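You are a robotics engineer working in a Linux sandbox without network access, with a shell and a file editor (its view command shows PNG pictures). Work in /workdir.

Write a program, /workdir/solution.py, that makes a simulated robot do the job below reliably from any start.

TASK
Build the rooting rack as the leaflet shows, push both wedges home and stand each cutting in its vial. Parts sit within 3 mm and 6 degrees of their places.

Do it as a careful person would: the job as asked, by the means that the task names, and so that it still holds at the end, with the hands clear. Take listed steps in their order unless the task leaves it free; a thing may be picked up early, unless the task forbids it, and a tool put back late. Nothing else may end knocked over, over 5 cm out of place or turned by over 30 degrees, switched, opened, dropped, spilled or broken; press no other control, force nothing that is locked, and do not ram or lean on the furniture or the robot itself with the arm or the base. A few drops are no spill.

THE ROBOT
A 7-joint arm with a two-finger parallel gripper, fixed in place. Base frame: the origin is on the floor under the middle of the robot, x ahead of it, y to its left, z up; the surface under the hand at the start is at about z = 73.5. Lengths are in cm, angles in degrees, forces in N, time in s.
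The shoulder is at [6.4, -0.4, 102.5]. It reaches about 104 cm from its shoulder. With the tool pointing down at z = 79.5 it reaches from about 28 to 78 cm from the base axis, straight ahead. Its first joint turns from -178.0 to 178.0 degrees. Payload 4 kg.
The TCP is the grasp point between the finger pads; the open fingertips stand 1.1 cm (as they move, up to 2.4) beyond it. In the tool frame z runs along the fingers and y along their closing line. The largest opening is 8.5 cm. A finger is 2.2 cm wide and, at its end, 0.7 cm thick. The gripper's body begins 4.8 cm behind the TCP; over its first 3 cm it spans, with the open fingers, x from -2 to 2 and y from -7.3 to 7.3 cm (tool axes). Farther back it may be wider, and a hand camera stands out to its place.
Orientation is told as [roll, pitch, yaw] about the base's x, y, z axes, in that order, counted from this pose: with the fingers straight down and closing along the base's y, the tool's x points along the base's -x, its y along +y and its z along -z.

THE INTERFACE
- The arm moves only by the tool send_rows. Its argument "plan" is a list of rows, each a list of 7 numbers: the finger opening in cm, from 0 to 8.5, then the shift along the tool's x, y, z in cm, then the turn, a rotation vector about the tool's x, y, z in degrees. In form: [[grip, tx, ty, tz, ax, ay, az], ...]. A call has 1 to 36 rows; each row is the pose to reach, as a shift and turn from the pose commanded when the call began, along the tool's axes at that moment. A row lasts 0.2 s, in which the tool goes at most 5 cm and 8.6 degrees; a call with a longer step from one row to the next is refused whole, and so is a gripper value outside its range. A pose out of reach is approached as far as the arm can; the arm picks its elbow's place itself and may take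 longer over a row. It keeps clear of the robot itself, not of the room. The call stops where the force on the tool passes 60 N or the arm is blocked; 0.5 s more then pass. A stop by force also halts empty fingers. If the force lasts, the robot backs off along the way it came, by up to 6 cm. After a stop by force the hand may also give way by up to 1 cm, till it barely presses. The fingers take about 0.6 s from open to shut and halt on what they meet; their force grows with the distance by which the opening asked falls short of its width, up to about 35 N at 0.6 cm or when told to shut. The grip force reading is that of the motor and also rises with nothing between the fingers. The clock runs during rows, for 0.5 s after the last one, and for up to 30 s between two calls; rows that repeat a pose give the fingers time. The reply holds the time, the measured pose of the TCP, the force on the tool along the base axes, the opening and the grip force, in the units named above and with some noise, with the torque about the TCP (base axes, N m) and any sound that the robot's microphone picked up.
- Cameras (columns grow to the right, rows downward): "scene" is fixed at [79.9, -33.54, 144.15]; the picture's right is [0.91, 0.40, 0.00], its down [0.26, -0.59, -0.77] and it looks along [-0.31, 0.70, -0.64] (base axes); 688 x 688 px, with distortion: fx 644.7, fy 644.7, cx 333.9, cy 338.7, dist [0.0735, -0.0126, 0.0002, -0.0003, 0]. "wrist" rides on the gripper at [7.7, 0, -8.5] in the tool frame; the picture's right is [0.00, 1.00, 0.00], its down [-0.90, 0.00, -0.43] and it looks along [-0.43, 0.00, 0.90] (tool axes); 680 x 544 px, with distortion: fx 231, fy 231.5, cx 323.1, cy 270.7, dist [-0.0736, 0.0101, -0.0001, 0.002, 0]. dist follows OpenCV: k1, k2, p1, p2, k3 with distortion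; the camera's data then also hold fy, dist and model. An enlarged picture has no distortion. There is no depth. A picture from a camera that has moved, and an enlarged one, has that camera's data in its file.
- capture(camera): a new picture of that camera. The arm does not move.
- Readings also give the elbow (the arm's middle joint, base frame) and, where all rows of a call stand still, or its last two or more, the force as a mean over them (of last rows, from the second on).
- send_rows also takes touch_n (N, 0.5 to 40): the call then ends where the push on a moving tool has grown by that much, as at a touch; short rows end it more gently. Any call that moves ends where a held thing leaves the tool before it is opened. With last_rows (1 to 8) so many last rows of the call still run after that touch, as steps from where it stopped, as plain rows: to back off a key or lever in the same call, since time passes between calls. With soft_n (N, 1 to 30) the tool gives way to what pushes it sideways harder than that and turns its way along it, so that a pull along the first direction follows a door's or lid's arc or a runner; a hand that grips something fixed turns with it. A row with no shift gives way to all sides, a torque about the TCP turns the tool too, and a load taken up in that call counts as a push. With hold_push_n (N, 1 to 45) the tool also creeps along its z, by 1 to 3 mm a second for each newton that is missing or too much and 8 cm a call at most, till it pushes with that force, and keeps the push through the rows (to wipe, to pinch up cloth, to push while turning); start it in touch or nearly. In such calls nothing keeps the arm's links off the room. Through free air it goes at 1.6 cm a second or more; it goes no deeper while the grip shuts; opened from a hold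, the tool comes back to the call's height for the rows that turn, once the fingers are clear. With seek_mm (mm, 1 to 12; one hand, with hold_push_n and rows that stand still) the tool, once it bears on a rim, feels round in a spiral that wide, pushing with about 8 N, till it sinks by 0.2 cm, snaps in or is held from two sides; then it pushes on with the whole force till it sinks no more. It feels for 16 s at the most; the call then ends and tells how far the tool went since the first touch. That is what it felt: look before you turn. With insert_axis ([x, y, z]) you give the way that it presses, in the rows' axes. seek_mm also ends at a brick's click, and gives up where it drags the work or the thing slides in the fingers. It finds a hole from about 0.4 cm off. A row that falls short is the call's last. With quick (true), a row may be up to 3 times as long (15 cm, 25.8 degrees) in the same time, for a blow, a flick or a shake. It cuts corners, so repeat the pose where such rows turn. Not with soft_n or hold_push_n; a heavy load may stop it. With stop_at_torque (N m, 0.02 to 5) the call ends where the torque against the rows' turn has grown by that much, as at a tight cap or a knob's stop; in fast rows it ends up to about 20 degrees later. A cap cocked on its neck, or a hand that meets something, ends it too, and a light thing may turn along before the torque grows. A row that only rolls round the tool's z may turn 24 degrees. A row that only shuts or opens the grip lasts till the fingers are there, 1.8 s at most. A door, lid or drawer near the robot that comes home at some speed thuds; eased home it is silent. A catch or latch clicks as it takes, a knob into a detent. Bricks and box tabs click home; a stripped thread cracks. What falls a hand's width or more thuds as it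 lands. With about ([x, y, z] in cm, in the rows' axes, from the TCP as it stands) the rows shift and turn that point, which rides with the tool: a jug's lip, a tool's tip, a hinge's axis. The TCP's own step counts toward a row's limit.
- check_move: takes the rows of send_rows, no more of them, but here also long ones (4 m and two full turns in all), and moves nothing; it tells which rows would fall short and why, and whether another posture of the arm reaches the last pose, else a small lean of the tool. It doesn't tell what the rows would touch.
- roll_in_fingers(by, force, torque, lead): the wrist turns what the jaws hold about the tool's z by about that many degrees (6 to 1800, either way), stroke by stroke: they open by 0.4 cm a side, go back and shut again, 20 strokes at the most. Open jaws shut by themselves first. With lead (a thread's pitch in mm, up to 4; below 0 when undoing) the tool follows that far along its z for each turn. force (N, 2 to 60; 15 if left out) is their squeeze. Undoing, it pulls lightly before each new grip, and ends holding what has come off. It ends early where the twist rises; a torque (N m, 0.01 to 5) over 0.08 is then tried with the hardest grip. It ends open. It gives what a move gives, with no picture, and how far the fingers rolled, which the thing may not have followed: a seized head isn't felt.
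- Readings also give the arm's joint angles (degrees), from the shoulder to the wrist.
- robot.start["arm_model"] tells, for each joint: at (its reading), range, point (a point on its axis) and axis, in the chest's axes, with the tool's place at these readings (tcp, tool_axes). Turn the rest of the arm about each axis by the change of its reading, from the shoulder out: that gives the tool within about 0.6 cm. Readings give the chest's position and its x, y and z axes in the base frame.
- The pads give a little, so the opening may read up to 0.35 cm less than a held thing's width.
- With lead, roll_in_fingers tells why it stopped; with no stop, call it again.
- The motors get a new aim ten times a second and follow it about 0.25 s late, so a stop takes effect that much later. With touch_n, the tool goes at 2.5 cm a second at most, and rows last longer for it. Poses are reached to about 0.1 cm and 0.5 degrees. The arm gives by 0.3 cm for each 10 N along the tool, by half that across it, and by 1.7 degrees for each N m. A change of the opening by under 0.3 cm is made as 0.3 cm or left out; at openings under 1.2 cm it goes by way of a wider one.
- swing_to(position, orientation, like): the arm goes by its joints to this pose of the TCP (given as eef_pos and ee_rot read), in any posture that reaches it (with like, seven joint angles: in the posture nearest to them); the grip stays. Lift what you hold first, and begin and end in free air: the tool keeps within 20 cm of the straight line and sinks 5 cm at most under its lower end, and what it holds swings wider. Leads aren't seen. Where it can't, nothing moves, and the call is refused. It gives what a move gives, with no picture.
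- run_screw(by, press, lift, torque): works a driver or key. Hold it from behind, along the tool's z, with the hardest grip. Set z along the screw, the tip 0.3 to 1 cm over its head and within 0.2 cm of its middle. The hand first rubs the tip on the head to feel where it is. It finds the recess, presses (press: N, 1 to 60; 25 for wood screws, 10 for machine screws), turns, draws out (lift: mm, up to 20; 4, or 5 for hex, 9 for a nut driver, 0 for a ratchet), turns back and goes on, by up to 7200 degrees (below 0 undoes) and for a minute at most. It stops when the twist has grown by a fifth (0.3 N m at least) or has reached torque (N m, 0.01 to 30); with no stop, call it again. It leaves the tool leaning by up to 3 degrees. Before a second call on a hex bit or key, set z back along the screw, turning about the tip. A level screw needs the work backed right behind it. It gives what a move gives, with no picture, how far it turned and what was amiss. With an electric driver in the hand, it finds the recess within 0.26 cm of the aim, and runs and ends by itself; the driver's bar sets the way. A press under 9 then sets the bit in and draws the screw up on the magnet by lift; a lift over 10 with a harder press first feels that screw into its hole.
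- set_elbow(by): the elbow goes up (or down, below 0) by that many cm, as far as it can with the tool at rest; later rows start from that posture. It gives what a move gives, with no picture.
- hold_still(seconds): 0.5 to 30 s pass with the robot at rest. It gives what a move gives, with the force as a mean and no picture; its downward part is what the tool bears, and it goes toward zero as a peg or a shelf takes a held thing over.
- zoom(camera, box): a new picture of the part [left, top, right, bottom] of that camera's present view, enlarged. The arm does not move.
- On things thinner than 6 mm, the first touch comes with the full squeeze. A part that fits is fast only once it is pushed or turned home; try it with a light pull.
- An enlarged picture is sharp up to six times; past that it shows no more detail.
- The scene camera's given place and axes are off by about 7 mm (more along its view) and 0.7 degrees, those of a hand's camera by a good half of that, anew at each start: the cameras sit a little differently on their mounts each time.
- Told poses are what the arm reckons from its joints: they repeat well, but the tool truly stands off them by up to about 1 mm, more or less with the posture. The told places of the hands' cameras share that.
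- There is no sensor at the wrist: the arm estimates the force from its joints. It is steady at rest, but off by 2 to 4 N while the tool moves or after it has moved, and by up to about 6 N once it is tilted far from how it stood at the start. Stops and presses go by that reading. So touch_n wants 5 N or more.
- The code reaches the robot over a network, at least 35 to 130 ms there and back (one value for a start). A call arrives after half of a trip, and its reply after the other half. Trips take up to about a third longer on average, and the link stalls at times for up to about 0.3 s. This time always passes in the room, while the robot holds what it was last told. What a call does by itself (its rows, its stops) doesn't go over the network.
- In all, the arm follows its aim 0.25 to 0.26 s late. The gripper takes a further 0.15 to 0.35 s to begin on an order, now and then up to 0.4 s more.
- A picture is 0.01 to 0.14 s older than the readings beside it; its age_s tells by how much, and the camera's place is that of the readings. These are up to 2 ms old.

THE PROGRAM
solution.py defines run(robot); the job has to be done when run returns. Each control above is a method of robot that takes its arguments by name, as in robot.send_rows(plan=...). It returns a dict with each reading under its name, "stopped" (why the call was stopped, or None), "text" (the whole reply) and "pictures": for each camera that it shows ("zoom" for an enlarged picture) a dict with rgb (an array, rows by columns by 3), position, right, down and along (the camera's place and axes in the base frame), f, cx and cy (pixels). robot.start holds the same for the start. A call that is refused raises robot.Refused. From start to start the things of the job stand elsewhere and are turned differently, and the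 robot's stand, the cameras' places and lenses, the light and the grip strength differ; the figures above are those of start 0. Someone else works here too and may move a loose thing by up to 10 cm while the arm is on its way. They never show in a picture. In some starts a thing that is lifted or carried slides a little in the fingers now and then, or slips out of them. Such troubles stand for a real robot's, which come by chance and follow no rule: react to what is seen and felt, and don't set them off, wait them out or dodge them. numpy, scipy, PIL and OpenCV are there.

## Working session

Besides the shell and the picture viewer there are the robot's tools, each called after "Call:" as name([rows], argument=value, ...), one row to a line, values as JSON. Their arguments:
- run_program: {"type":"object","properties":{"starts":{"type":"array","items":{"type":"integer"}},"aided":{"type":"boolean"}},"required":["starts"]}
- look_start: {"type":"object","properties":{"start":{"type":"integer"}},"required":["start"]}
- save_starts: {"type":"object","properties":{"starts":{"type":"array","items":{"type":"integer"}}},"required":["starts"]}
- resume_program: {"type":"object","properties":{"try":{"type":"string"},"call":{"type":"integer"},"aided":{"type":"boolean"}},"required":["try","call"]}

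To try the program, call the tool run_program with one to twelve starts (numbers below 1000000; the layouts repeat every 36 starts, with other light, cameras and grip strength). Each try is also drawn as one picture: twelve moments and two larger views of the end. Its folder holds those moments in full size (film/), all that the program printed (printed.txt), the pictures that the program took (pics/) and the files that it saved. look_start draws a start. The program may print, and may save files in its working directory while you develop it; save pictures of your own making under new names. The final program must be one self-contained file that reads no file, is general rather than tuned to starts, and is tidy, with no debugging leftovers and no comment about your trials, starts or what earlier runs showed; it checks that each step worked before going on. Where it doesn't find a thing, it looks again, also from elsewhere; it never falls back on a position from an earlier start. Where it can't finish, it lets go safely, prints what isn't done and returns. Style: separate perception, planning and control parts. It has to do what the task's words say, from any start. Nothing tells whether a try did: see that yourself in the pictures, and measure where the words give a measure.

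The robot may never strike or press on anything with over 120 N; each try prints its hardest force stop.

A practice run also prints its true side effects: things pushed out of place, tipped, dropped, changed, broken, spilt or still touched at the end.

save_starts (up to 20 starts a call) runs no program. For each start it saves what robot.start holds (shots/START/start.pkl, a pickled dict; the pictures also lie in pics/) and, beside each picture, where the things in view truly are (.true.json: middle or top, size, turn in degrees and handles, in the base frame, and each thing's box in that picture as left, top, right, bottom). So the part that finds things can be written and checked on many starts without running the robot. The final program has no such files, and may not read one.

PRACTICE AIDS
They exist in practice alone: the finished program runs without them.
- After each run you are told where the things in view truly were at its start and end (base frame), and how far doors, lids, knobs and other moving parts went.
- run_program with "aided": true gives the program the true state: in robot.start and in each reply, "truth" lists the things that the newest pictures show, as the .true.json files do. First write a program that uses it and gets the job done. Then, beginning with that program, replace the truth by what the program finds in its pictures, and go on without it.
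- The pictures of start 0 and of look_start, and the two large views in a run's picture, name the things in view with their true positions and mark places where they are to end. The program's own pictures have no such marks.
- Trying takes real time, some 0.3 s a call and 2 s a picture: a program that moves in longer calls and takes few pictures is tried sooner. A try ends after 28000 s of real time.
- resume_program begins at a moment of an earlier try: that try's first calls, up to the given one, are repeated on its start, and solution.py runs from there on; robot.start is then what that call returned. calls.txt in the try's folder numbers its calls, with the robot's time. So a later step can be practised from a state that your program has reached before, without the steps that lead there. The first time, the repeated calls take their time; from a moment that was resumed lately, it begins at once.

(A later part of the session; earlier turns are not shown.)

View /workdir/view/a.png

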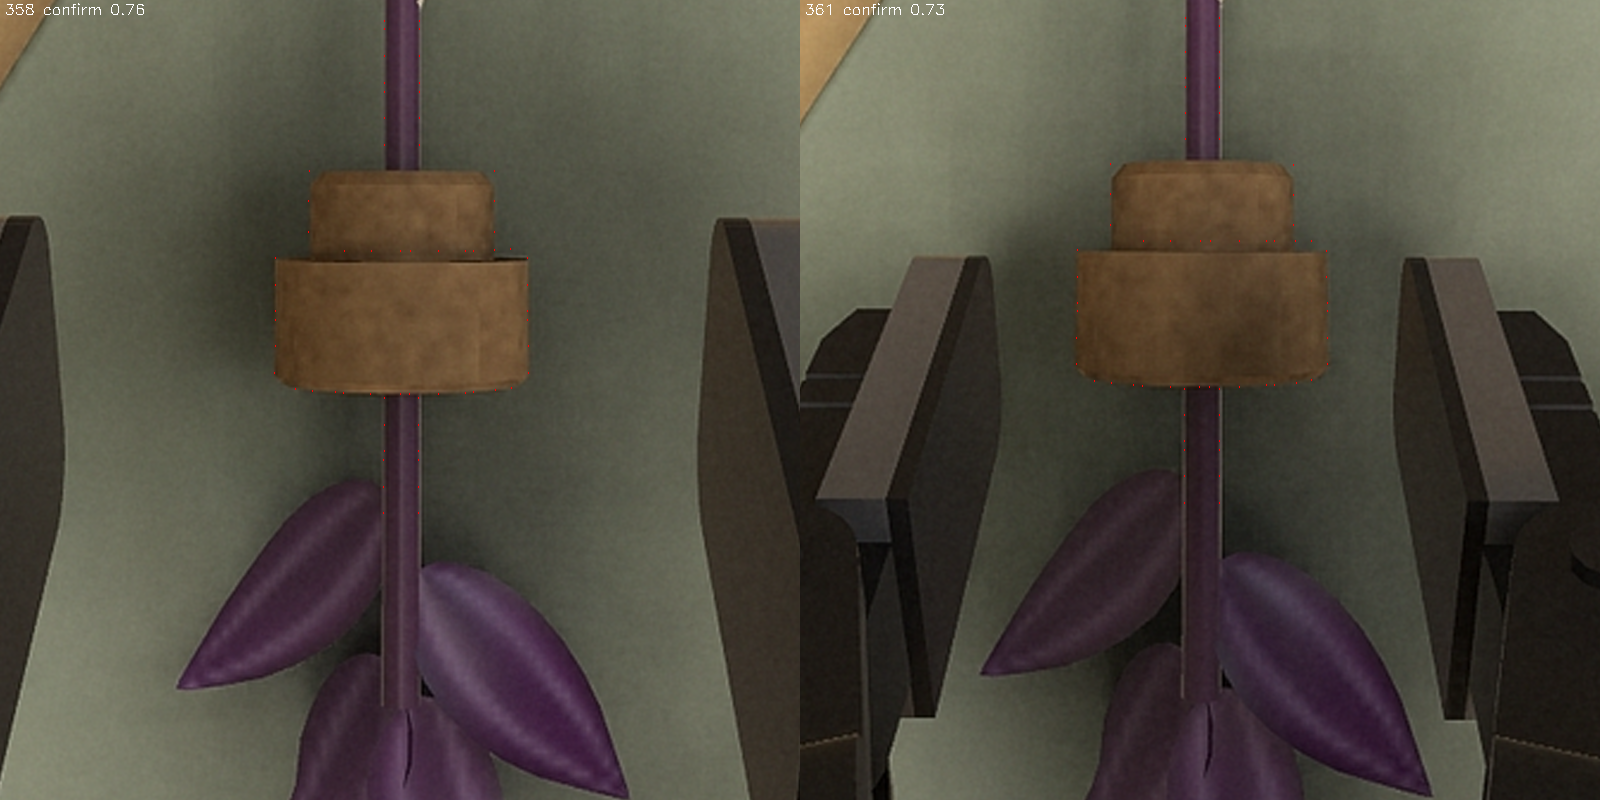

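```bash
cd /workdir; ls; wc -l src/*.py; cat src/00_geometry.py src/10_kit.py
```

```text
dev
exp
log.txt
pics
runs
shots
solution.py
src
start0
view
  217 src/00_geometry.py
  102 src/10_kit.py
  169 src/12_kinds.py
  165 src/20_fitting.py
   70 src/22_board.py
  130 src/24_finding.py
   44 src/26_leaflet.py
   75 src/30_kinematics.py
   70 src/32_paths.py
  199 src/34_transfers.py
  137 src/40_control.py
  126 src/50_scout.py
  150 src/60_job.py
 1654 total
"""Builds the rooting rack: cheeks, slate, top rail, wedges, vials and cuttings, in that order.

Lengths are in cm and angles in degrees. Poses are 4 x 4 matrices in the board frame: its origin
lies on the work board under the middle of the rack, x runs along the rack to the right, y away
from the robot and z up.
"""
import itertools
from dataclasses import dataclass, field
from functools import lru_cache

import cv2
import numpy as np
from numpy.linalg import inv, norm
from scipy import ndimage
from scipy.spatial.transform import Rotation

# ==================================================================================================
# Geometry
# ==================================================================================================

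X, Y, Z = np.eye(3)


def unit(v):
    v = np.asarray(v, float)
    return v / (norm(v, axis=-1, keepdims=True) + 1e-12)


def rigid(rotation=np.eye(3), position=(0, 0, 0)):
    pose = np.eye(4)
    pose[:3, :3], pose[:3, 3] = rotation, position
    return pose


def shift(*position):
    return rigid(position=np.ravel(position))


def turn(axis, angle):
    return rigid(Rotation.from_rotvec(unit(axis) * angle, degrees=True).as_matrix())


def twist(step):
    """The pose for a shift and a rotation vector, six numbers in all."""
    return rigid(Rotation.from_rotvec(step[3:], degrees=True).as_matrix(), step[:3])


def untwist(pose):
    return np.r_[pose[:3, 3], Rotation.from_matrix(pose[:3, :3]).as_rotvec(degrees=True)]


def frame(position, z, x):
    """The pose with the given z axis whose x axis comes nearest to the given one."""
    z = unit(z)
    x = unit(x - z * np.dot(z, x))
    return rigid(np.c_[x, np.cross(z, x), z], position)


def apply(pose, points):
    return np.asarray(points, float) @ pose[:3, :3].T + pose[:3, 3]


def heading(angle):
    return np.array([np.cos(np.radians(angle)), np.sin(np.radians(angle)), 0.0])


def bearing(v):
    return np.degrees(np.arctan2(v[1], v[0]))


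def wrapped(angle):
    return (angle + 180) % 360 - 180


def angle_between(a, b):
    return np.degrees(np.arccos(np.clip(np.dot(unit(a), unit(b)), -1, 1)))


def gap(a, b):
    """The distance and the angle between two poses."""
    step = untwist(inv(a) @ b)
    return norm(step[:3]), norm(step[3:])


class Solid:
    """A box, or a cylinder about its own z axis."""

    def __init__(self, pose, half, is_round=False):
        self.pose, self.half, self.is_round = pose, np.asarray(half, float), is_round

    def moved(self, pose):
        return Solid(pose @ self.pose, self.half, self.is_round)

    def swollen(self, by):
        return Solid(self.pose, self.half + by, self.is_round)

    def local(self, points):
        return (points - self.pose[:3, 3]) @ self.pose[:3, :3]

    def distance(self, points):
        """Signed distance of points from the surface."""
        q = np.abs(self.local(points))
        if self.is_round:
            out = np.stack([np.hypot(q[..., 0], q[..., 1]), q[..., 2]], -1) - self.half[1:]
        else:
            out = q - self.half
        return norm(np.maximum(out, 0), axis=-1) + np.minimum(out.max(-1), 0)

    def hides(self, eye, points):
        """Which of the points (one to a row) lie behind this solid as seen from the eye."""
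        rays, to_centre = points - eye, self.pose[:3, 3] - eye
        hidden = (np.maximum(rays @ to_centre, 0) ** 2 >= np.einsum("ij,ij->i", rays, rays)
                  * (to_centre @ to_centre - self.half @ self.half))
        origin, half, ray = self.local(eye), self.half - 0.03, rays[hidden] @ self.pose[:3, :3] + 1e-9
        a, b = (-half - origin) / ray, (half - origin) / ray
        enter, leave = np.minimum(a, b).max(1), np.maximum(a, b).min(1)
        if self.is_round:
            square = (ray[:, :2] ** 2).sum(1)
            nearest = -(ray[:, :2] @ origin[:2]) / square
            room = nearest ** 2 - (origin[:2] @ origin[:2] - half[0] ** 2) / square
            chord = np.where(room > 0, np.sqrt(np.abs(room)), -1)
            enter, leave = np.maximum(enter, nearest - chord), np.minimum(leave, nearest + chord)
        hidden[hidden] = (enter < leave) & (enter < 1) & (leave > 0)
        return hidden

    def skin(self, spacing):
        """Points spread over the surface."""
        ticks = [np.linspace(-h, h, int(np.ceil(2 * h / spacing)) + 1) for h in self.half]
        if self.is_round:
            count = max(6, int(2 * np.pi * self.half[0] / spacing) + 1)
            ring = self.half[0] * heading_fan(count)
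            points = np.vstack([ring + z * Z for z in ticks[2]] + [ticks[2][[0, -1], None] * Z])
        else:
            points = np.stack(np.meshgrid(*ticks), -1).reshape(-1, 3)
            points = points[(np.abs(points) > self.half - 1e-6).any(1)]
        return apply(self.pose, points)


def heading_fan(count):
    return np.array([heading(a) for a in np.arange(count) * 360 / count])


def moved(solids, pose):
    return [solid.moved(pose) for solid in solids]


def distance_from(solids, points):
    return np.min([solid.distance(points) for solid in solids], 0)


def box(x, y, z):
    """A box between the given (low, high) bounds."""
    bounds = np.array([x, y, z], float)
    return Solid(shift(bounds.mean(1)), np.abs(bounds[:, 1] - bounds[:, 0]) / 2)


def post(radius, z, x=0.0, y=0.0):
    return Solid(shift(x, y, np.mean(z)), (radius, radius, (z[1] - z[0]) / 2), True)


def span(half):
    return -half, half


PIECE = 7  # points to a piece of edge


def line(a, b, length=1.2):
    """A straight edge cut into pieces of about the given length, without its very ends."""
    a, b = np.asarray(a, float), np.asarray(b, float)
    count, end = max(1, round(norm(b - a) / length)), min(0.2, 0.15 / norm(b - a))
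    return a + np.linspace(end, 1 - end, count * PIECE).reshape(count, PIECE, 1) * (b - a)


def circle(radius, z, x=0.0, y=0.0, count=12):
    return (radius * heading_fan(count * PIECE) + (x, y, z)).reshape(count, PIECE, 3)


def outline(corners, length=1.2):
    return np.vstack([line(a, b, length) for a, b in zip(corners, np.roll(corners, -1, 0))])


def rectangle(x, y, z, length=1.2):
    corners = [(x[0], y[0], z), (x[1], y[0], z), (x[1], y[1], z), (x[0], y[1], z)]
    return outline(np.array(corners), length)


def prism(corners, half_depth, length=1.2):
    """The edges of a flat figure extruded to both sides by the vector half_depth."""
    corners = np.array(corners, float)
    return np.vstack([outline(corners + half_depth, length), outline(corners - half_depth, length)]
                     + [line(c - half_depth, c + half_depth, length) for c in corners])


@dataclass
class Shape:
    """A rigid thing in its own frame."""
    edges: np.ndarray                            # pieces of its sharp edges
    solids: list                                 # the room that it takes up
    rods: list = field(default_factory=list)     # (radius, from z, to z) of its round sides
    opaque: list = None                          # the solids that hide things; all, if not given

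    def __post_init__(self):
        self.opaque = self.solids if self.opaque is None else self.opaque
        self.skin = np.vstack([solid.skin(0.7) for solid in self.solids])

    def pieces(self, eye):
        """The edges and, as seen from the eye, the contours of the round sides."""
        pieces, away = [self.edges], norm(eye[:2])
        for radius, low, high in self.rods:
            if away > 1.2 * radius:
                for side in span(np.degrees(np.arccos(radius / away))):
                    foot = radius * heading(bearing(eye) + side)
                    pieces.append(line(foot + low * Z, foot + high * Z, 0.7))
        return np.vstack(pieces)


# ==================================================================================================
# The kit and the hand
# ==================================================================================================

BOARD_HEIGHT = 74.4                    # over the floor, roughly; it is measured at the start
BOARD_X, BOARD_Y, TABLE_Z = (-44, 44), (-23.5, 9), -0.9
BASE_TOP, RAIL_SEAT, RAIL_TOP, SOCKET_FLOOR = 2.0, 8.0, 9.0, 0.8
MORTISE_X, SOCKETS_X, SLOT_Y = 13.8, (-9.6, -3.2, 3.2, 9.6), -3.5
VIAL_RADIUS, VIAL_LENGTH = 1.4, 11.0
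RINGS = list(itertools.product((-31.0, -23.5), (-7.5, -16.0)))
TUBES = list(itertools.product((23.5, 32.0), (-7.5, -16.0)))
CHEEK_RESTS = (shift(-22.5, 1.5, 1.36), shift(22.5, 1.5, 1.36))
SLATE_REST, RAIL_REST = shift(-33.5, 2.5, 0.4), shift(0, -17.5, 1.2)


def pierced_top(half_width, z):
    """The top edges that the base and the rail share: outline, mortises and round holes."""
    return np.vstack([rectangle(span(17), span(half_width), z, 2.0)]
                     + [rectangle((x - 0.64, x + 0.64), span(1.64), z) for x in span(MORTISE_X)]
                     + [circle(1.46, z, x, count=10) for x in SOCKETS_X])


def mirrored(half_profile):
    return [(0, y, z) for y, z in half_profile] + [(0, -y, z) for y, z in half_profile[::-1]]


BASE = Shape(np.vstack([pierced_top(4.5, BASE_TOP),
                        rectangle(span(4.54), (SLOT_Y - 0.29, SLOT_Y + 0.29), BASE_TOP)]),
             [box(span(17), span(4.5), (0, BASE_TOP))])
FIXTURES = Shape(
    np.vstack([circle(r, 1.2, x, y, 8) for x, y in RINGS for r in (1.48, 2.0)]
              + [circle(r, 5.4, x, y, 8) for x, y in TUBES for r in (1.1, 1.7)]),
    [post(2.0, (0, 1.2), x, y) for x, y in RINGS] + [post(1.7, (0, 5.4), x, y) for x, y in TUBES]
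    + [box((x - 1.7, x + 1.7), (-1.3, 4.3), (0, 1.2)) for x in span(22.5)]
    + [box((-39.05, -27.95), (1.3, 3.7), (0, 1.2))]
    + [box((x - 0.5, x + 0.5), (-20.7, -14.3), (0, 1.2)) for x in span(6.4)])

# A cheek's origin is amid its lower shoulders, a cutting's under its collar, the others' underneath.
CHEEK = Shape(
    np.vstack([prism(mirrored([(2.67, 0.03), (2.67, 5.97)]), 0.57 * X, 0.9),
               prism(mirrored([(1.6, -1), (1.6, 0)]), 0.6 * X, 0.6),
               prism(mirrored([(1.6, 6), (1.6, 8.6)]), 0.6 * X, 0.6),
               prism(mirrored([(0.64, 7), (0.64, 7.86)]), 0.6 * X, 0.6),
               rectangle(span(0.45), span(1.45), 8.75, 0.6)]),
    [box(span(0.6), span(2.7), (0, 6)), box(span(0.6), span(1.6), (-1.15, 8.75))],
    opaque=[box(span(0.58), span(2.68), (0.02, 5.98)), box(span(0.6), span(1.6), (-1, 8.6))])
SLATE = Shape(prism([(-4.5, 0, 0), (4.5, 0, 0), (4.5, 0, 4), (-4.5, 0, 4)], 0.25 * Y, 0.9),
              [box(span(4.5), span(0.25), (0, 4))])
RAIL = Shape(np.vstack([pierced_top(2.5, 1.0), rectangle(span(17), span(2.5), 0.0, 2.0)]),
             [box(span(17), span(2.5), (0, 1))])
WEDGE = Shape(prism([(-2.2, 0, 0), (2.1, 0, 0), (2.1, 0, 0.8), (-0.4, 0, 0.8), (-0.4, 0, 2),
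                     (-2.2, 0, 2)], 0.6 * Y, 0.6),
              [box((-2.2, -0.4), span(0.6), (0, 2)), box(span(2.2), span(0.6), (0, 0.8))])
VIAL = Shape(np.vstack([circle(1.4, VIAL_LENGTH), circle(1.14, VIAL_LENGTH), circle(1.13, 0.5)]),
             [post(VIAL_RADIUS, (0, VIAL_LENGTH))],
             [(VIAL_RADIUS, 0.2, VIAL_LENGTH), (1.13, 0.5, VIAL_LENGTH)], [])
CORK = [post(1.45, (0, 1.6)), post(1.07, (-1, 0)), post(0.2, (-4.8, 5.2))]
LEAF_FAN = [box(span(2.2), span(0.7), (3.2, 6.0)), box(span(1.2), span(0.7), (6.0, 7.9))]
CUTTING = Shape(np.vstack([circle(1.42, 0.03), circle(1.42, 1.57), circle(1.0, -0.97)]),
                CORK + LEAF_FAN,
                [(1.45, 0, 1.6), (1.07, -1, 0), (0.2, -4.8, -1), (0.2, 1.6, 3.2)], CORK)
LEAFLET = Shape(rectangle(span(21), (0, 29.7), 0.0, 2.5), [box(span(21), (-0.5, 29.7), (-0.8, 0))])
LEAFLET_LEAN = shift(0, 0, -0.3) @ turn(X, 60)

PAD_LENGTH = 3.75
FINGERS_DOWN = np.diag([-1.0, 1.0, -1.0])   # the tool's axes at zero roll, pitch and yaw


def fingertip(opening):
    """How far the fingertips stand beyond the TCP; the fingers swing on links."""
    return np.sqrt(5.715 ** 2 - (opening / 2 - 0.52) ** 2) - 3.28


def link(a, b, half_width, half_thickness):
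    a, b = np.array(a, float), np.array(b, float)
    return Solid(frame((a + b) / 2, b - a, X), (half_width, half_thickness, norm(b - a) / 2 + 0.5))


@lru_cache(maxsize=None)
def hand_solids(opening):
    """The hand in the tool frame, pads first."""
    tip, half = fingertip(opening), opening / 2
    crank = np.interp(opening, (0, 4, 8.5), (5.7, 6.3, 6.3)), -6.3 - 0.29 * opening
    finger = [box(span(1.1), (half, half + 0.7), (tip - PAD_LENGTH, tip)),
              box(span(0.75), (half + 0.7, half + 1.35), (tip - 4.2, tip - 0.65)),
              box(span(1.4), (half + 0.15, half + 2.5), (tip - 5.6, tip - 3.9)),
              link((0, half + 2.5, tip - 5), (0, *crank), 1.7, 0.65),
              link((0, half + 0.75, tip - 4.6), (0, 1.27, -7.9), 1.95, 0.6),
              link((0, 3.5, -8.6), (0, *crank), 0.6, 0.8)]
    return [part.moved(turn(Z, side)) for part in finger for side in (0, 180)] + [
        box(span(1.5), span(2.6), (-7, -4.8)), box(span(1.5), span(4.2), (-10.2, -6.8)),
        post(3.8, (-24, -10.1)), box((-5.7, -3.4), span(1.4), (-12.5, -8.2)),
        box((3.5, 8), span(4.8), (-17.7, -13.9)), box((3.5, 7), span(0.7), (-13.3, -10.2)),
        box((6.2, 9.9), span(1.4), (-11.7, -8.1))]


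@lru_cache(maxsize=None)
def hand_skin(opening):
    return np.vstack([solid.skin(0.6 if k < 4 else 1.5)
                      for k, solid in enumerate(hand_solids(opening))])
```

```bash
cd /workdir; cat src/12_kinds.py src/20_fitting.py
```

```text
@dataclass
class Pinch:
    """A place on a part where two opposite faces can be gripped."""
    centre: tuple
    across: np.ndarray
    width: float
    depths: tuple       # how far past the centre the fingertips may reach, best first
    cost: float = 0.0


@dataclass(eq=False)
class Kind:
    """A sort of part: its shape, its colours, how it comes to rest and where it can be held."""
    name: str
    shape: Shape
    colours: list       # (colour, the solids of that colour)
    rests: list         # poses on level ground, up to a shift and a turn about the vertical
    pinches: list
    turns: int = 1      # so many turns about its own z axis look alike; 0 for any
    slack: tuple = 0, 0  # how far it strays from such a rest: height, tilt
    squeeze: float = 1.0  # by how much the opening asked falls short of its width


def lying(axis, angle, height):
    return shift(0, 0, height) @ turn(axis, angle)


def all_round(z, width, depths, cost=0.0):
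    return [Pinch((0, 0, z), heading(angle), width, depths, cost) for angle in range(0, 180, 15)]


CHEEKS = Kind("cheek", CHEEK, [("wood", CHEEK.solids)], [lying(Y, 90, 0.6)],
              [Pinch((0, 0, 6.4), X, 1.2, (1.2,)), Pinch((0, 0, 7.8), Y, 3.2, (1.3, 0.5), 1.0),
               Pinch((0, 0, 5.0), Y, 5.4, (1.0, 0.3, -0.2), 1.5)], 2)
SLATES = Kind("slate", SLATE, [("slate", [SLATE.solids[0].swollen(0.2)])],
              [lying(X, -90, 0.25), lying(X, 90, 0.25)],
              [Pinch((x, 0, 3.0), Y, 0.5, (1.1,), 0.3 * abs(x)) for x in (0, -2, 2)])
RAILS = Kind("top rail", RAIL, [("wood", RAIL.solids)], [np.eye(4)],
             [Pinch((x, 0, 0.5), Y, 5.0, (0.9, 0.3), 0.4 * abs(x)) for x in (0, -2, 2)], 2)
WEDGES = Kind("wedge", WEDGE, [("walnut", WEDGE.solids)],
              [np.eye(4), lying(X, 90, 0.6), lying(X, -90, 0.6)],
              [Pinch((-1.75, 0, 1.2), Y, 1.2, (0.8, 0.4, 0.0)),
               Pinch((0, 0, 0.5), X, 4.4, (0.2, -0.2), 3.0),
               Pinch((-1.3, 0, 1), Z, 2.0, (0.2, -0.2), 3.0)])
VIALS = Kind("vial", VIAL, [("glass", VIAL.solids)], [np.eye(4), lying(X, 90, VIAL_RADIUS)],
             all_round(9.8, 2.8, (1.1, 0.5)) + all_round(6.5, 2.8, (1.0, 0.5), 2.0), 0)
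CUTTINGS = {
    colour: Kind(f"{colour} cutting", CUTTING, [(colour, LEAF_FAN), ("wood", CORK[:2])],
                 [lying(X, 96, 1.55)],
                 all_round(1.3, 2.9, (0.7, 0.4)) + [Pinch((0, 0.7, 0.3), Z, 2.6, (0.35,), 3.0)],
                 0, (0.15, 8))
    for colour in ("purple", "green", "red", "yellow")}


@dataclass(eq=False)
class Part:
    kind: Kind
    pose: np.ndarray = None     # None while its whereabouts are unknown
    fitted: bool = False        # whether it is in its place in the rack

    @property
    def solids(self):
        return [] if self.pose is None else moved(self.kind.shape.solids, self.pose)

    @property
    def hiders(self):
        return [] if self.pose is None else moved(self.kind.shape.opaque, self.pose)

    @property
    def points(self):
        return apply(self.pose, self.kind.shape.skin)


@dataclass
class Seat:
    """A place in the rack."""
    name: str
    kind: Kind
    pose: np.ndarray
    entry: np.ndarray           # from there back to where the part starts to go in
    mouths: list                # the points to watch as it goes in, in the part's frame
    push: float = 0.0           # the last stretch, which may take a firm push
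    part: Part = None           # the part that sits in it

    def poses(self, base):
        count = self.kind.turns or 24
        return np.array([base @ self.pose @ turn(Z, 360 * k / count) for k in range(count)])


def rack_seats(leaf_order):
    """The rack's places in the leaflet's order."""
    sides = (("left", -1), ("right", 1))
    return [
        *(Seat(f"{name} cheek", CHEEKS, shift(side * MORTISE_X, 0, BASE_TOP), 1.15 * Z, [2 * Z])
          for name, side in sides),
        Seat("slate", SLATES, shift(0, SLOT_Y, SOCKET_FLOOR), (BASE_TOP - SOCKET_FLOOR) * Z, [2 * Z]),
        Seat("top rail", RAILS, shift(0, 0, RAIL_SEAT), 2.75 * Z,
             [x * X + 2 * Z for x in span(MORTISE_X)]),
        *(Seat(f"{name} wedge", WEDGES, shift(side * 14.0, 0, RAIL_TOP) @ turn(Z, 90 + 90 * side),
               2.5 * side * X, [-X], 0.0) for name, side in sides),
        *(Seat(f"vial {k + 1}", VIALS, shift(x, 0, SOCKET_FLOOR), (RAIL_TOP - SOCKET_FLOOR) * Z,
               [11 * Z]) for k, x in enumerate(SOCKETS_X)),
        *(Seat(f"{colour} cutting", CUTTINGS[colour], shift(x, 0, SOCKET_FLOOR + VIAL_LENGTH),
               4.8 * Z, [Z]) for colour, x in zip(leaf_order, SOCKETS_X))]


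ABOVE_VIALS = 12.5  # the height at which the hand passes over everything loose
BLANKET = box(span(58), (-32, 32), (-5, ABOVE_VIALS - 2.8))
OFF_TABLE = [box(span(70), (-60, -26.2), span(30)), box((52, 70), span(60), span(30)),
             box((-70, -52), span(60), span(30))]


class Bench:
    """What is known of the things on the table."""

    GROUND = [box(BOARD_X, BOARD_Y, (-3, 0)), box(span(70), (-25, 70), (-5, TABLE_Z))]
    FENCE = [box(span(5), (-30, 70), (-5, 90)).moved(shift(x, 0, 0)) for x in span(74)]

    def __init__(self):
        self.base, self.leaflet, self.reference = np.eye(4), None, None
        self.parts = [*(Part(CHEEKS, rest) for rest in CHEEK_RESTS), Part(SLATES, SLATE_REST),
                      Part(RAILS, RAIL_REST), *map(Part, [WEDGES] * 2 + [VIALS] * 4),
                      *map(Part, CUTTINGS.values())]

    def loose(self, *kinds):
        return [part for part in self.parts if not part.fitted and (not kinds or part.kind in kinds)]

    def fitted(self, *kinds):
        return [part for part in self.parts if part.fitted and (not kinds or part.kind in kinds)]

    def lost(self):
        """The parts to look for, the plainest to see first."""
        return sorted((part for part in self.parts if part.pose is None),
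                      key=lambda part: (part.kind is VIALS, part.kind is WEDGES))

    def rack(self, *without):
        return [*moved(BASE.solids, self.base),
                *(solid for part in self.fitted() if part not in without for solid in part.solids)]

    def rack_top(self):
        """The wooden parts into which the next part goes, as one shape."""
        pieces = [(part.kind.shape, part.pose) for part in self.fitted(CHEEKS, RAILS)]
        pieces += [] if self.fitted(RAILS) else [(BASE, self.base)]
        return Shape(np.vstack([apply(pose, shape.edges) for shape, pose in pieces]),
                     [solid for shape, pose in pieces for solid in moved(shape.opaque, pose)])

    def move_rack(self, by):
        self.base = by @ self.base
        for part in self.fitted():
            part.pose = by @ part.pose

    def clutter(self, *without):
        """Everything else that stands about; glass, which topples, gets a wider berth."""
        return [*self.FENCE, *FIXTURES.solids, *moved(LEAFLET.solids, self.leaflet),
                *(solid.swollen(0.4 * (part.kind is VIALS)) for part in self.loose()
                  if part not in without for solid in part.solids)]

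    def solids(self, *without):
        return [*self.GROUND, *self.rack(*without), *self.clutter(*without)]

    def obstacles(self, *without):
        """What a travelling hand avoids; loose things may have been moved to anywhere."""
        return [BLANKET, *self.solids(*without)]

    def hiders(self, *without):
        return [*moved(BASE.solids, self.base), *FIXTURES.solids,
                *(solid for part in self.parts if part not in without for solid in part.hiders)]


# ==================================================================================================
# Perception: pictures and edge fitting
# ==================================================================================================

class View:
    """A picture with its camera, and the hand as it stood then."""

    def __init__(self, picture, camera, reading):
        self.rgb = np.asarray(picture["rgb"], np.float32)
        self.size = np.array(self.rgb.shape[1::-1])
        self.focal = np.array([picture["f"], picture.get("fy", picture["f"])])
        self.centre = np.array([picture["cx"], picture["cy"]]) - 0.5
        self.distortion = picture.get("dist", np.zeros(5))
        axes = Rotation.from_matrix(np.c_[picture["right"], picture["down"], picture["along"]])
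        self.told = rigid(axes.as_matrix(), picture["position"]), told_tool(reading)
        self.name, self.opening = camera, round(reading["grip_width"], 1)
        self.camera, self.tool = self.told

    def locate(self, board, mount_error):
        """Puts the view into the board frame."""
        self.camera, self.tool = inv(board) @ self.told[0] @ mount_error, inv(board) @ self.told[1]
        return self

    def silhouette(self, solids):
        mask = np.zeros(self.rgb.shape[:2], np.uint8)
        for solid in solids:
            local = apply(inv(self.camera), solid.skin(1.5))
            local = local[(local[:, 2] > 1) & (norm(local[:, :2], axis=1) < 2.3 * local[:, 2])]
            if len(local):
                cv2.fillConvexPoly(mask, cv2.convexHull(np.int32(np.rint(self.pixels(local)))), 1)
        return mask

    @property
    def eye(self):
        return self.camera[:3, 3]

    def pixels(self, local):
        """Where points given in the camera's axes appear."""
        k1, k2, p1, p2, k3 = self.distortion
        xy = np.clip(local[..., :2] / np.maximum(local[..., 2:], 1e-3), -2.5, 2.5)
        x, y = xy[..., 0], xy[..., 1]
        r2 = x * x + y * y
        radial = 1 + r2 * (k1 + r2 * (k2 + r2 * k3))
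        return np.stack([x * radial + 2 * p1 * x * y + p2 * (r2 + 2 * x * x),
                         y * radial + 2 * p2 * x * y + p1 * (r2 + 2 * y * y)],
                        -1) * self.focal + self.centre

    def project(self, points):
        return self.pixels(apply(inv(self.camera), points))

    def shows(self, points, hiders=()):
        """Which points lie inside the picture, and neither behind the hand nor behind a hider."""
        local = apply(inv(self.camera), points)
        uv = self.pixels(local)
        seen = (local[..., 2] > 2) & (uv > 3).all(-1) & (uv < self.size - 4).all(-1)
        hand = hand_solids(self.opening)[:-4 if self.name == "wrist" else None]
        for solid in [*(solid.swollen(0.08) for solid in moved(hand, self.tool)), *hiders]:
            seen[seen] = ~solid.hides(self.eye, points[seen])
        return seen


def told_tool(reading):
    rotation = Rotation.from_euler("xyz", reading["ee_rot"], degrees=True).as_matrix()
    return rigid(rotation @ FINGERS_DOWN, reading["eef_pos"])


def sample(image, uv):
    """The image's values at the given pixels."""
    flat = np.asarray(uv, np.float32).reshape(-1, 2)
    padded = np.resize(flat, (-(-len(flat) // 1024), 1024, 2))
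    values = cv2.remap(image, padded, None, cv2.INTER_LINEAR, borderMode=cv2.BORDER_REPLICATE)
    return values.reshape(padded.size // 2, -1)[:len(flat)].reshape(uv.shape[:-1] + image.shape[2:])


def visible_pieces(view, shape, pose, hiders=()):
    """The pieces of a shape's edges that a view shows in full."""
    pieces = shape.pieces(apply(inv(pose), view.eye))
    probes = apply(pose, pieces[:, ::3])
    seen = view.shows(probes, [*hiders, *moved(shape.opaque, pose)]).all(1)
    ends = view.project(probes)
    return pieces[seen & (norm(ends[:, 0] - ends[:, -1], axis=1) > 1.5)]


REACH = 40      # samples to either side of a model edge
CONTRAST = 7.0  # grey levels of an edge that is just plain to see


def scan_edges(view, curves, x, spread):
    """Looks for the picture's edges across each model piece.

    Gives how each piece moves with the parameters and, for each place across it, where the nearest
    edge is and how plain; all in samples, whose size in pixels comes last.
    """
    uv = view.pixels(curves(x))
    normal = unit(np.gradient(uv, axis=1)[..., ::-1] * (1, -1))
    rate = np.stack([((view.pixels(curves(x + step)) - uv) * normal).sum(-1).mean(1) / 1e-3
                     for step in 1e-3 * np.eye(len(x))], 1)
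    size = np.maximum(0.6, 2.5 * norm(rate * spread, axis=1) / REACH)
    across = size[:, None, None] * np.arange(-REACH, REACH + 1)
    profile = sample(view.rgb, uv[:, :, None] + normal[:, :, None] * across[..., None]).mean(1)
    slope = 3.0 * norm(ndimage.gaussian_filter1d(profile, 1.5, axis=1, order=1), axis=2)
    before, after = np.roll(slope, 1, 1), np.roll(slope, -1, 1)
    peak = ((slope > before) & (slope >= after) & (slope > 0.5 * CONTRAST)
            & (slope > 0.3 * ndimage.maximum_filter1d(slope, 11, axis=1)))
    peak[:, [0, -1]], slope[:, [0, -1]] = True, 0
    place = np.arange(-REACH, REACH + 1) + np.clip(
        0.5 * (before - after) / (before - 2 * slope + after - 1e-9), -0.5, 0.5)
    nearest = tuple(ndimage.distance_transform_edt(~peak, (1e3, 1), False, True))
    plain = slope ** 2 / (slope ** 2 + CONTRAST ** 2)
    return rate / size[:, None], place[nearest], plain[nearest], size


def align(sightings, spread, guesses=120, rounds=3):
    """Finds the parameters that lay model edges on the pictures' edges.

    A sighting is a view and a function from the parameters to edge pieces in that camera's axes.
    The parameters are expected within about their spread of zero. Gives them, and the share of the
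    pieces that an edge supports.
    """
    spread, random = np.asarray(spread, float), np.random.default_rng(0)
    x, support = np.zeros(len(spread)), 0.0
    for narrow in 0.3 ** np.arange(rounds):
        scans = [scan_edges(view, curves, x, spread * narrow)
                 for view, curves in sightings]
        rate, place, plain, _ = (np.concatenate(column) for column in zip(*scans))
        rows, prior = np.arange(len(rate)), np.diag(3.0 / spread ** 2)
        moments = (rate[:, :, None] * rate[:, None, :]).reshape(len(rate), -1)
        steps = random.normal(size=(guesses if narrow == 1 else 12, len(x))) * spread * narrow
        steps[0] = 0
        for width in (7, 5, 4, 3, 2, 1.6, 1.6, 1.6):
            offset = steps @ rate.T
            at = np.clip(np.rint(offset).astype(int) + REACH, 0, 2 * REACH)
            miss = place[rows, at] - offset
            weight = plain[rows, at] * np.exp(-0.5 * (miss / width) ** 2)
            stiffness = (weight @ moments).reshape(-1, len(x), len(x)) + prior
            pull = (weight * miss) @ rate - (x + steps) @ prior
            steps += np.linalg.solve(stiffness, pull[..., None])[..., 0]
        best = np.argmax(weight.sum(1) - 0.5 * (((x + steps) / spread) ** 2).sum(1))
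        x, support = x + steps[best], weight[best].mean()
    return x, support


def fit_pose(views, shape, pose, spread, hiders=(), axes=None, **search):
    """Refines a shape's pose; gives it with its support.

    The spread is the expected error along and about the axes of the pose `axes`, which by default
    is the shape's own. A zero holds that freedom still.
    """
    axes, spread = pose if axes is None else axes, np.asarray(spread, float)
    free = np.eye(6)[spread > 0]

    def posed(x):
        return axes @ twist(x @ free) @ inv(axes) @ pose

    def sighting(view, pieces):
        return view, lambda x: apply(inv(view.camera) @ posed(x), pieces)

    shown = [(view, visible_pieces(view, shape, pose, hiders)) for view in views]
    sightings = [sighting(view, pieces) for view, pieces in shown if len(pieces)]
    if sum(len(pieces) for _, pieces in shown) < 8:
        return pose, 0.0
    x, support = align(sightings, spread[spread > 0], **search)
    return posed(x), support
```

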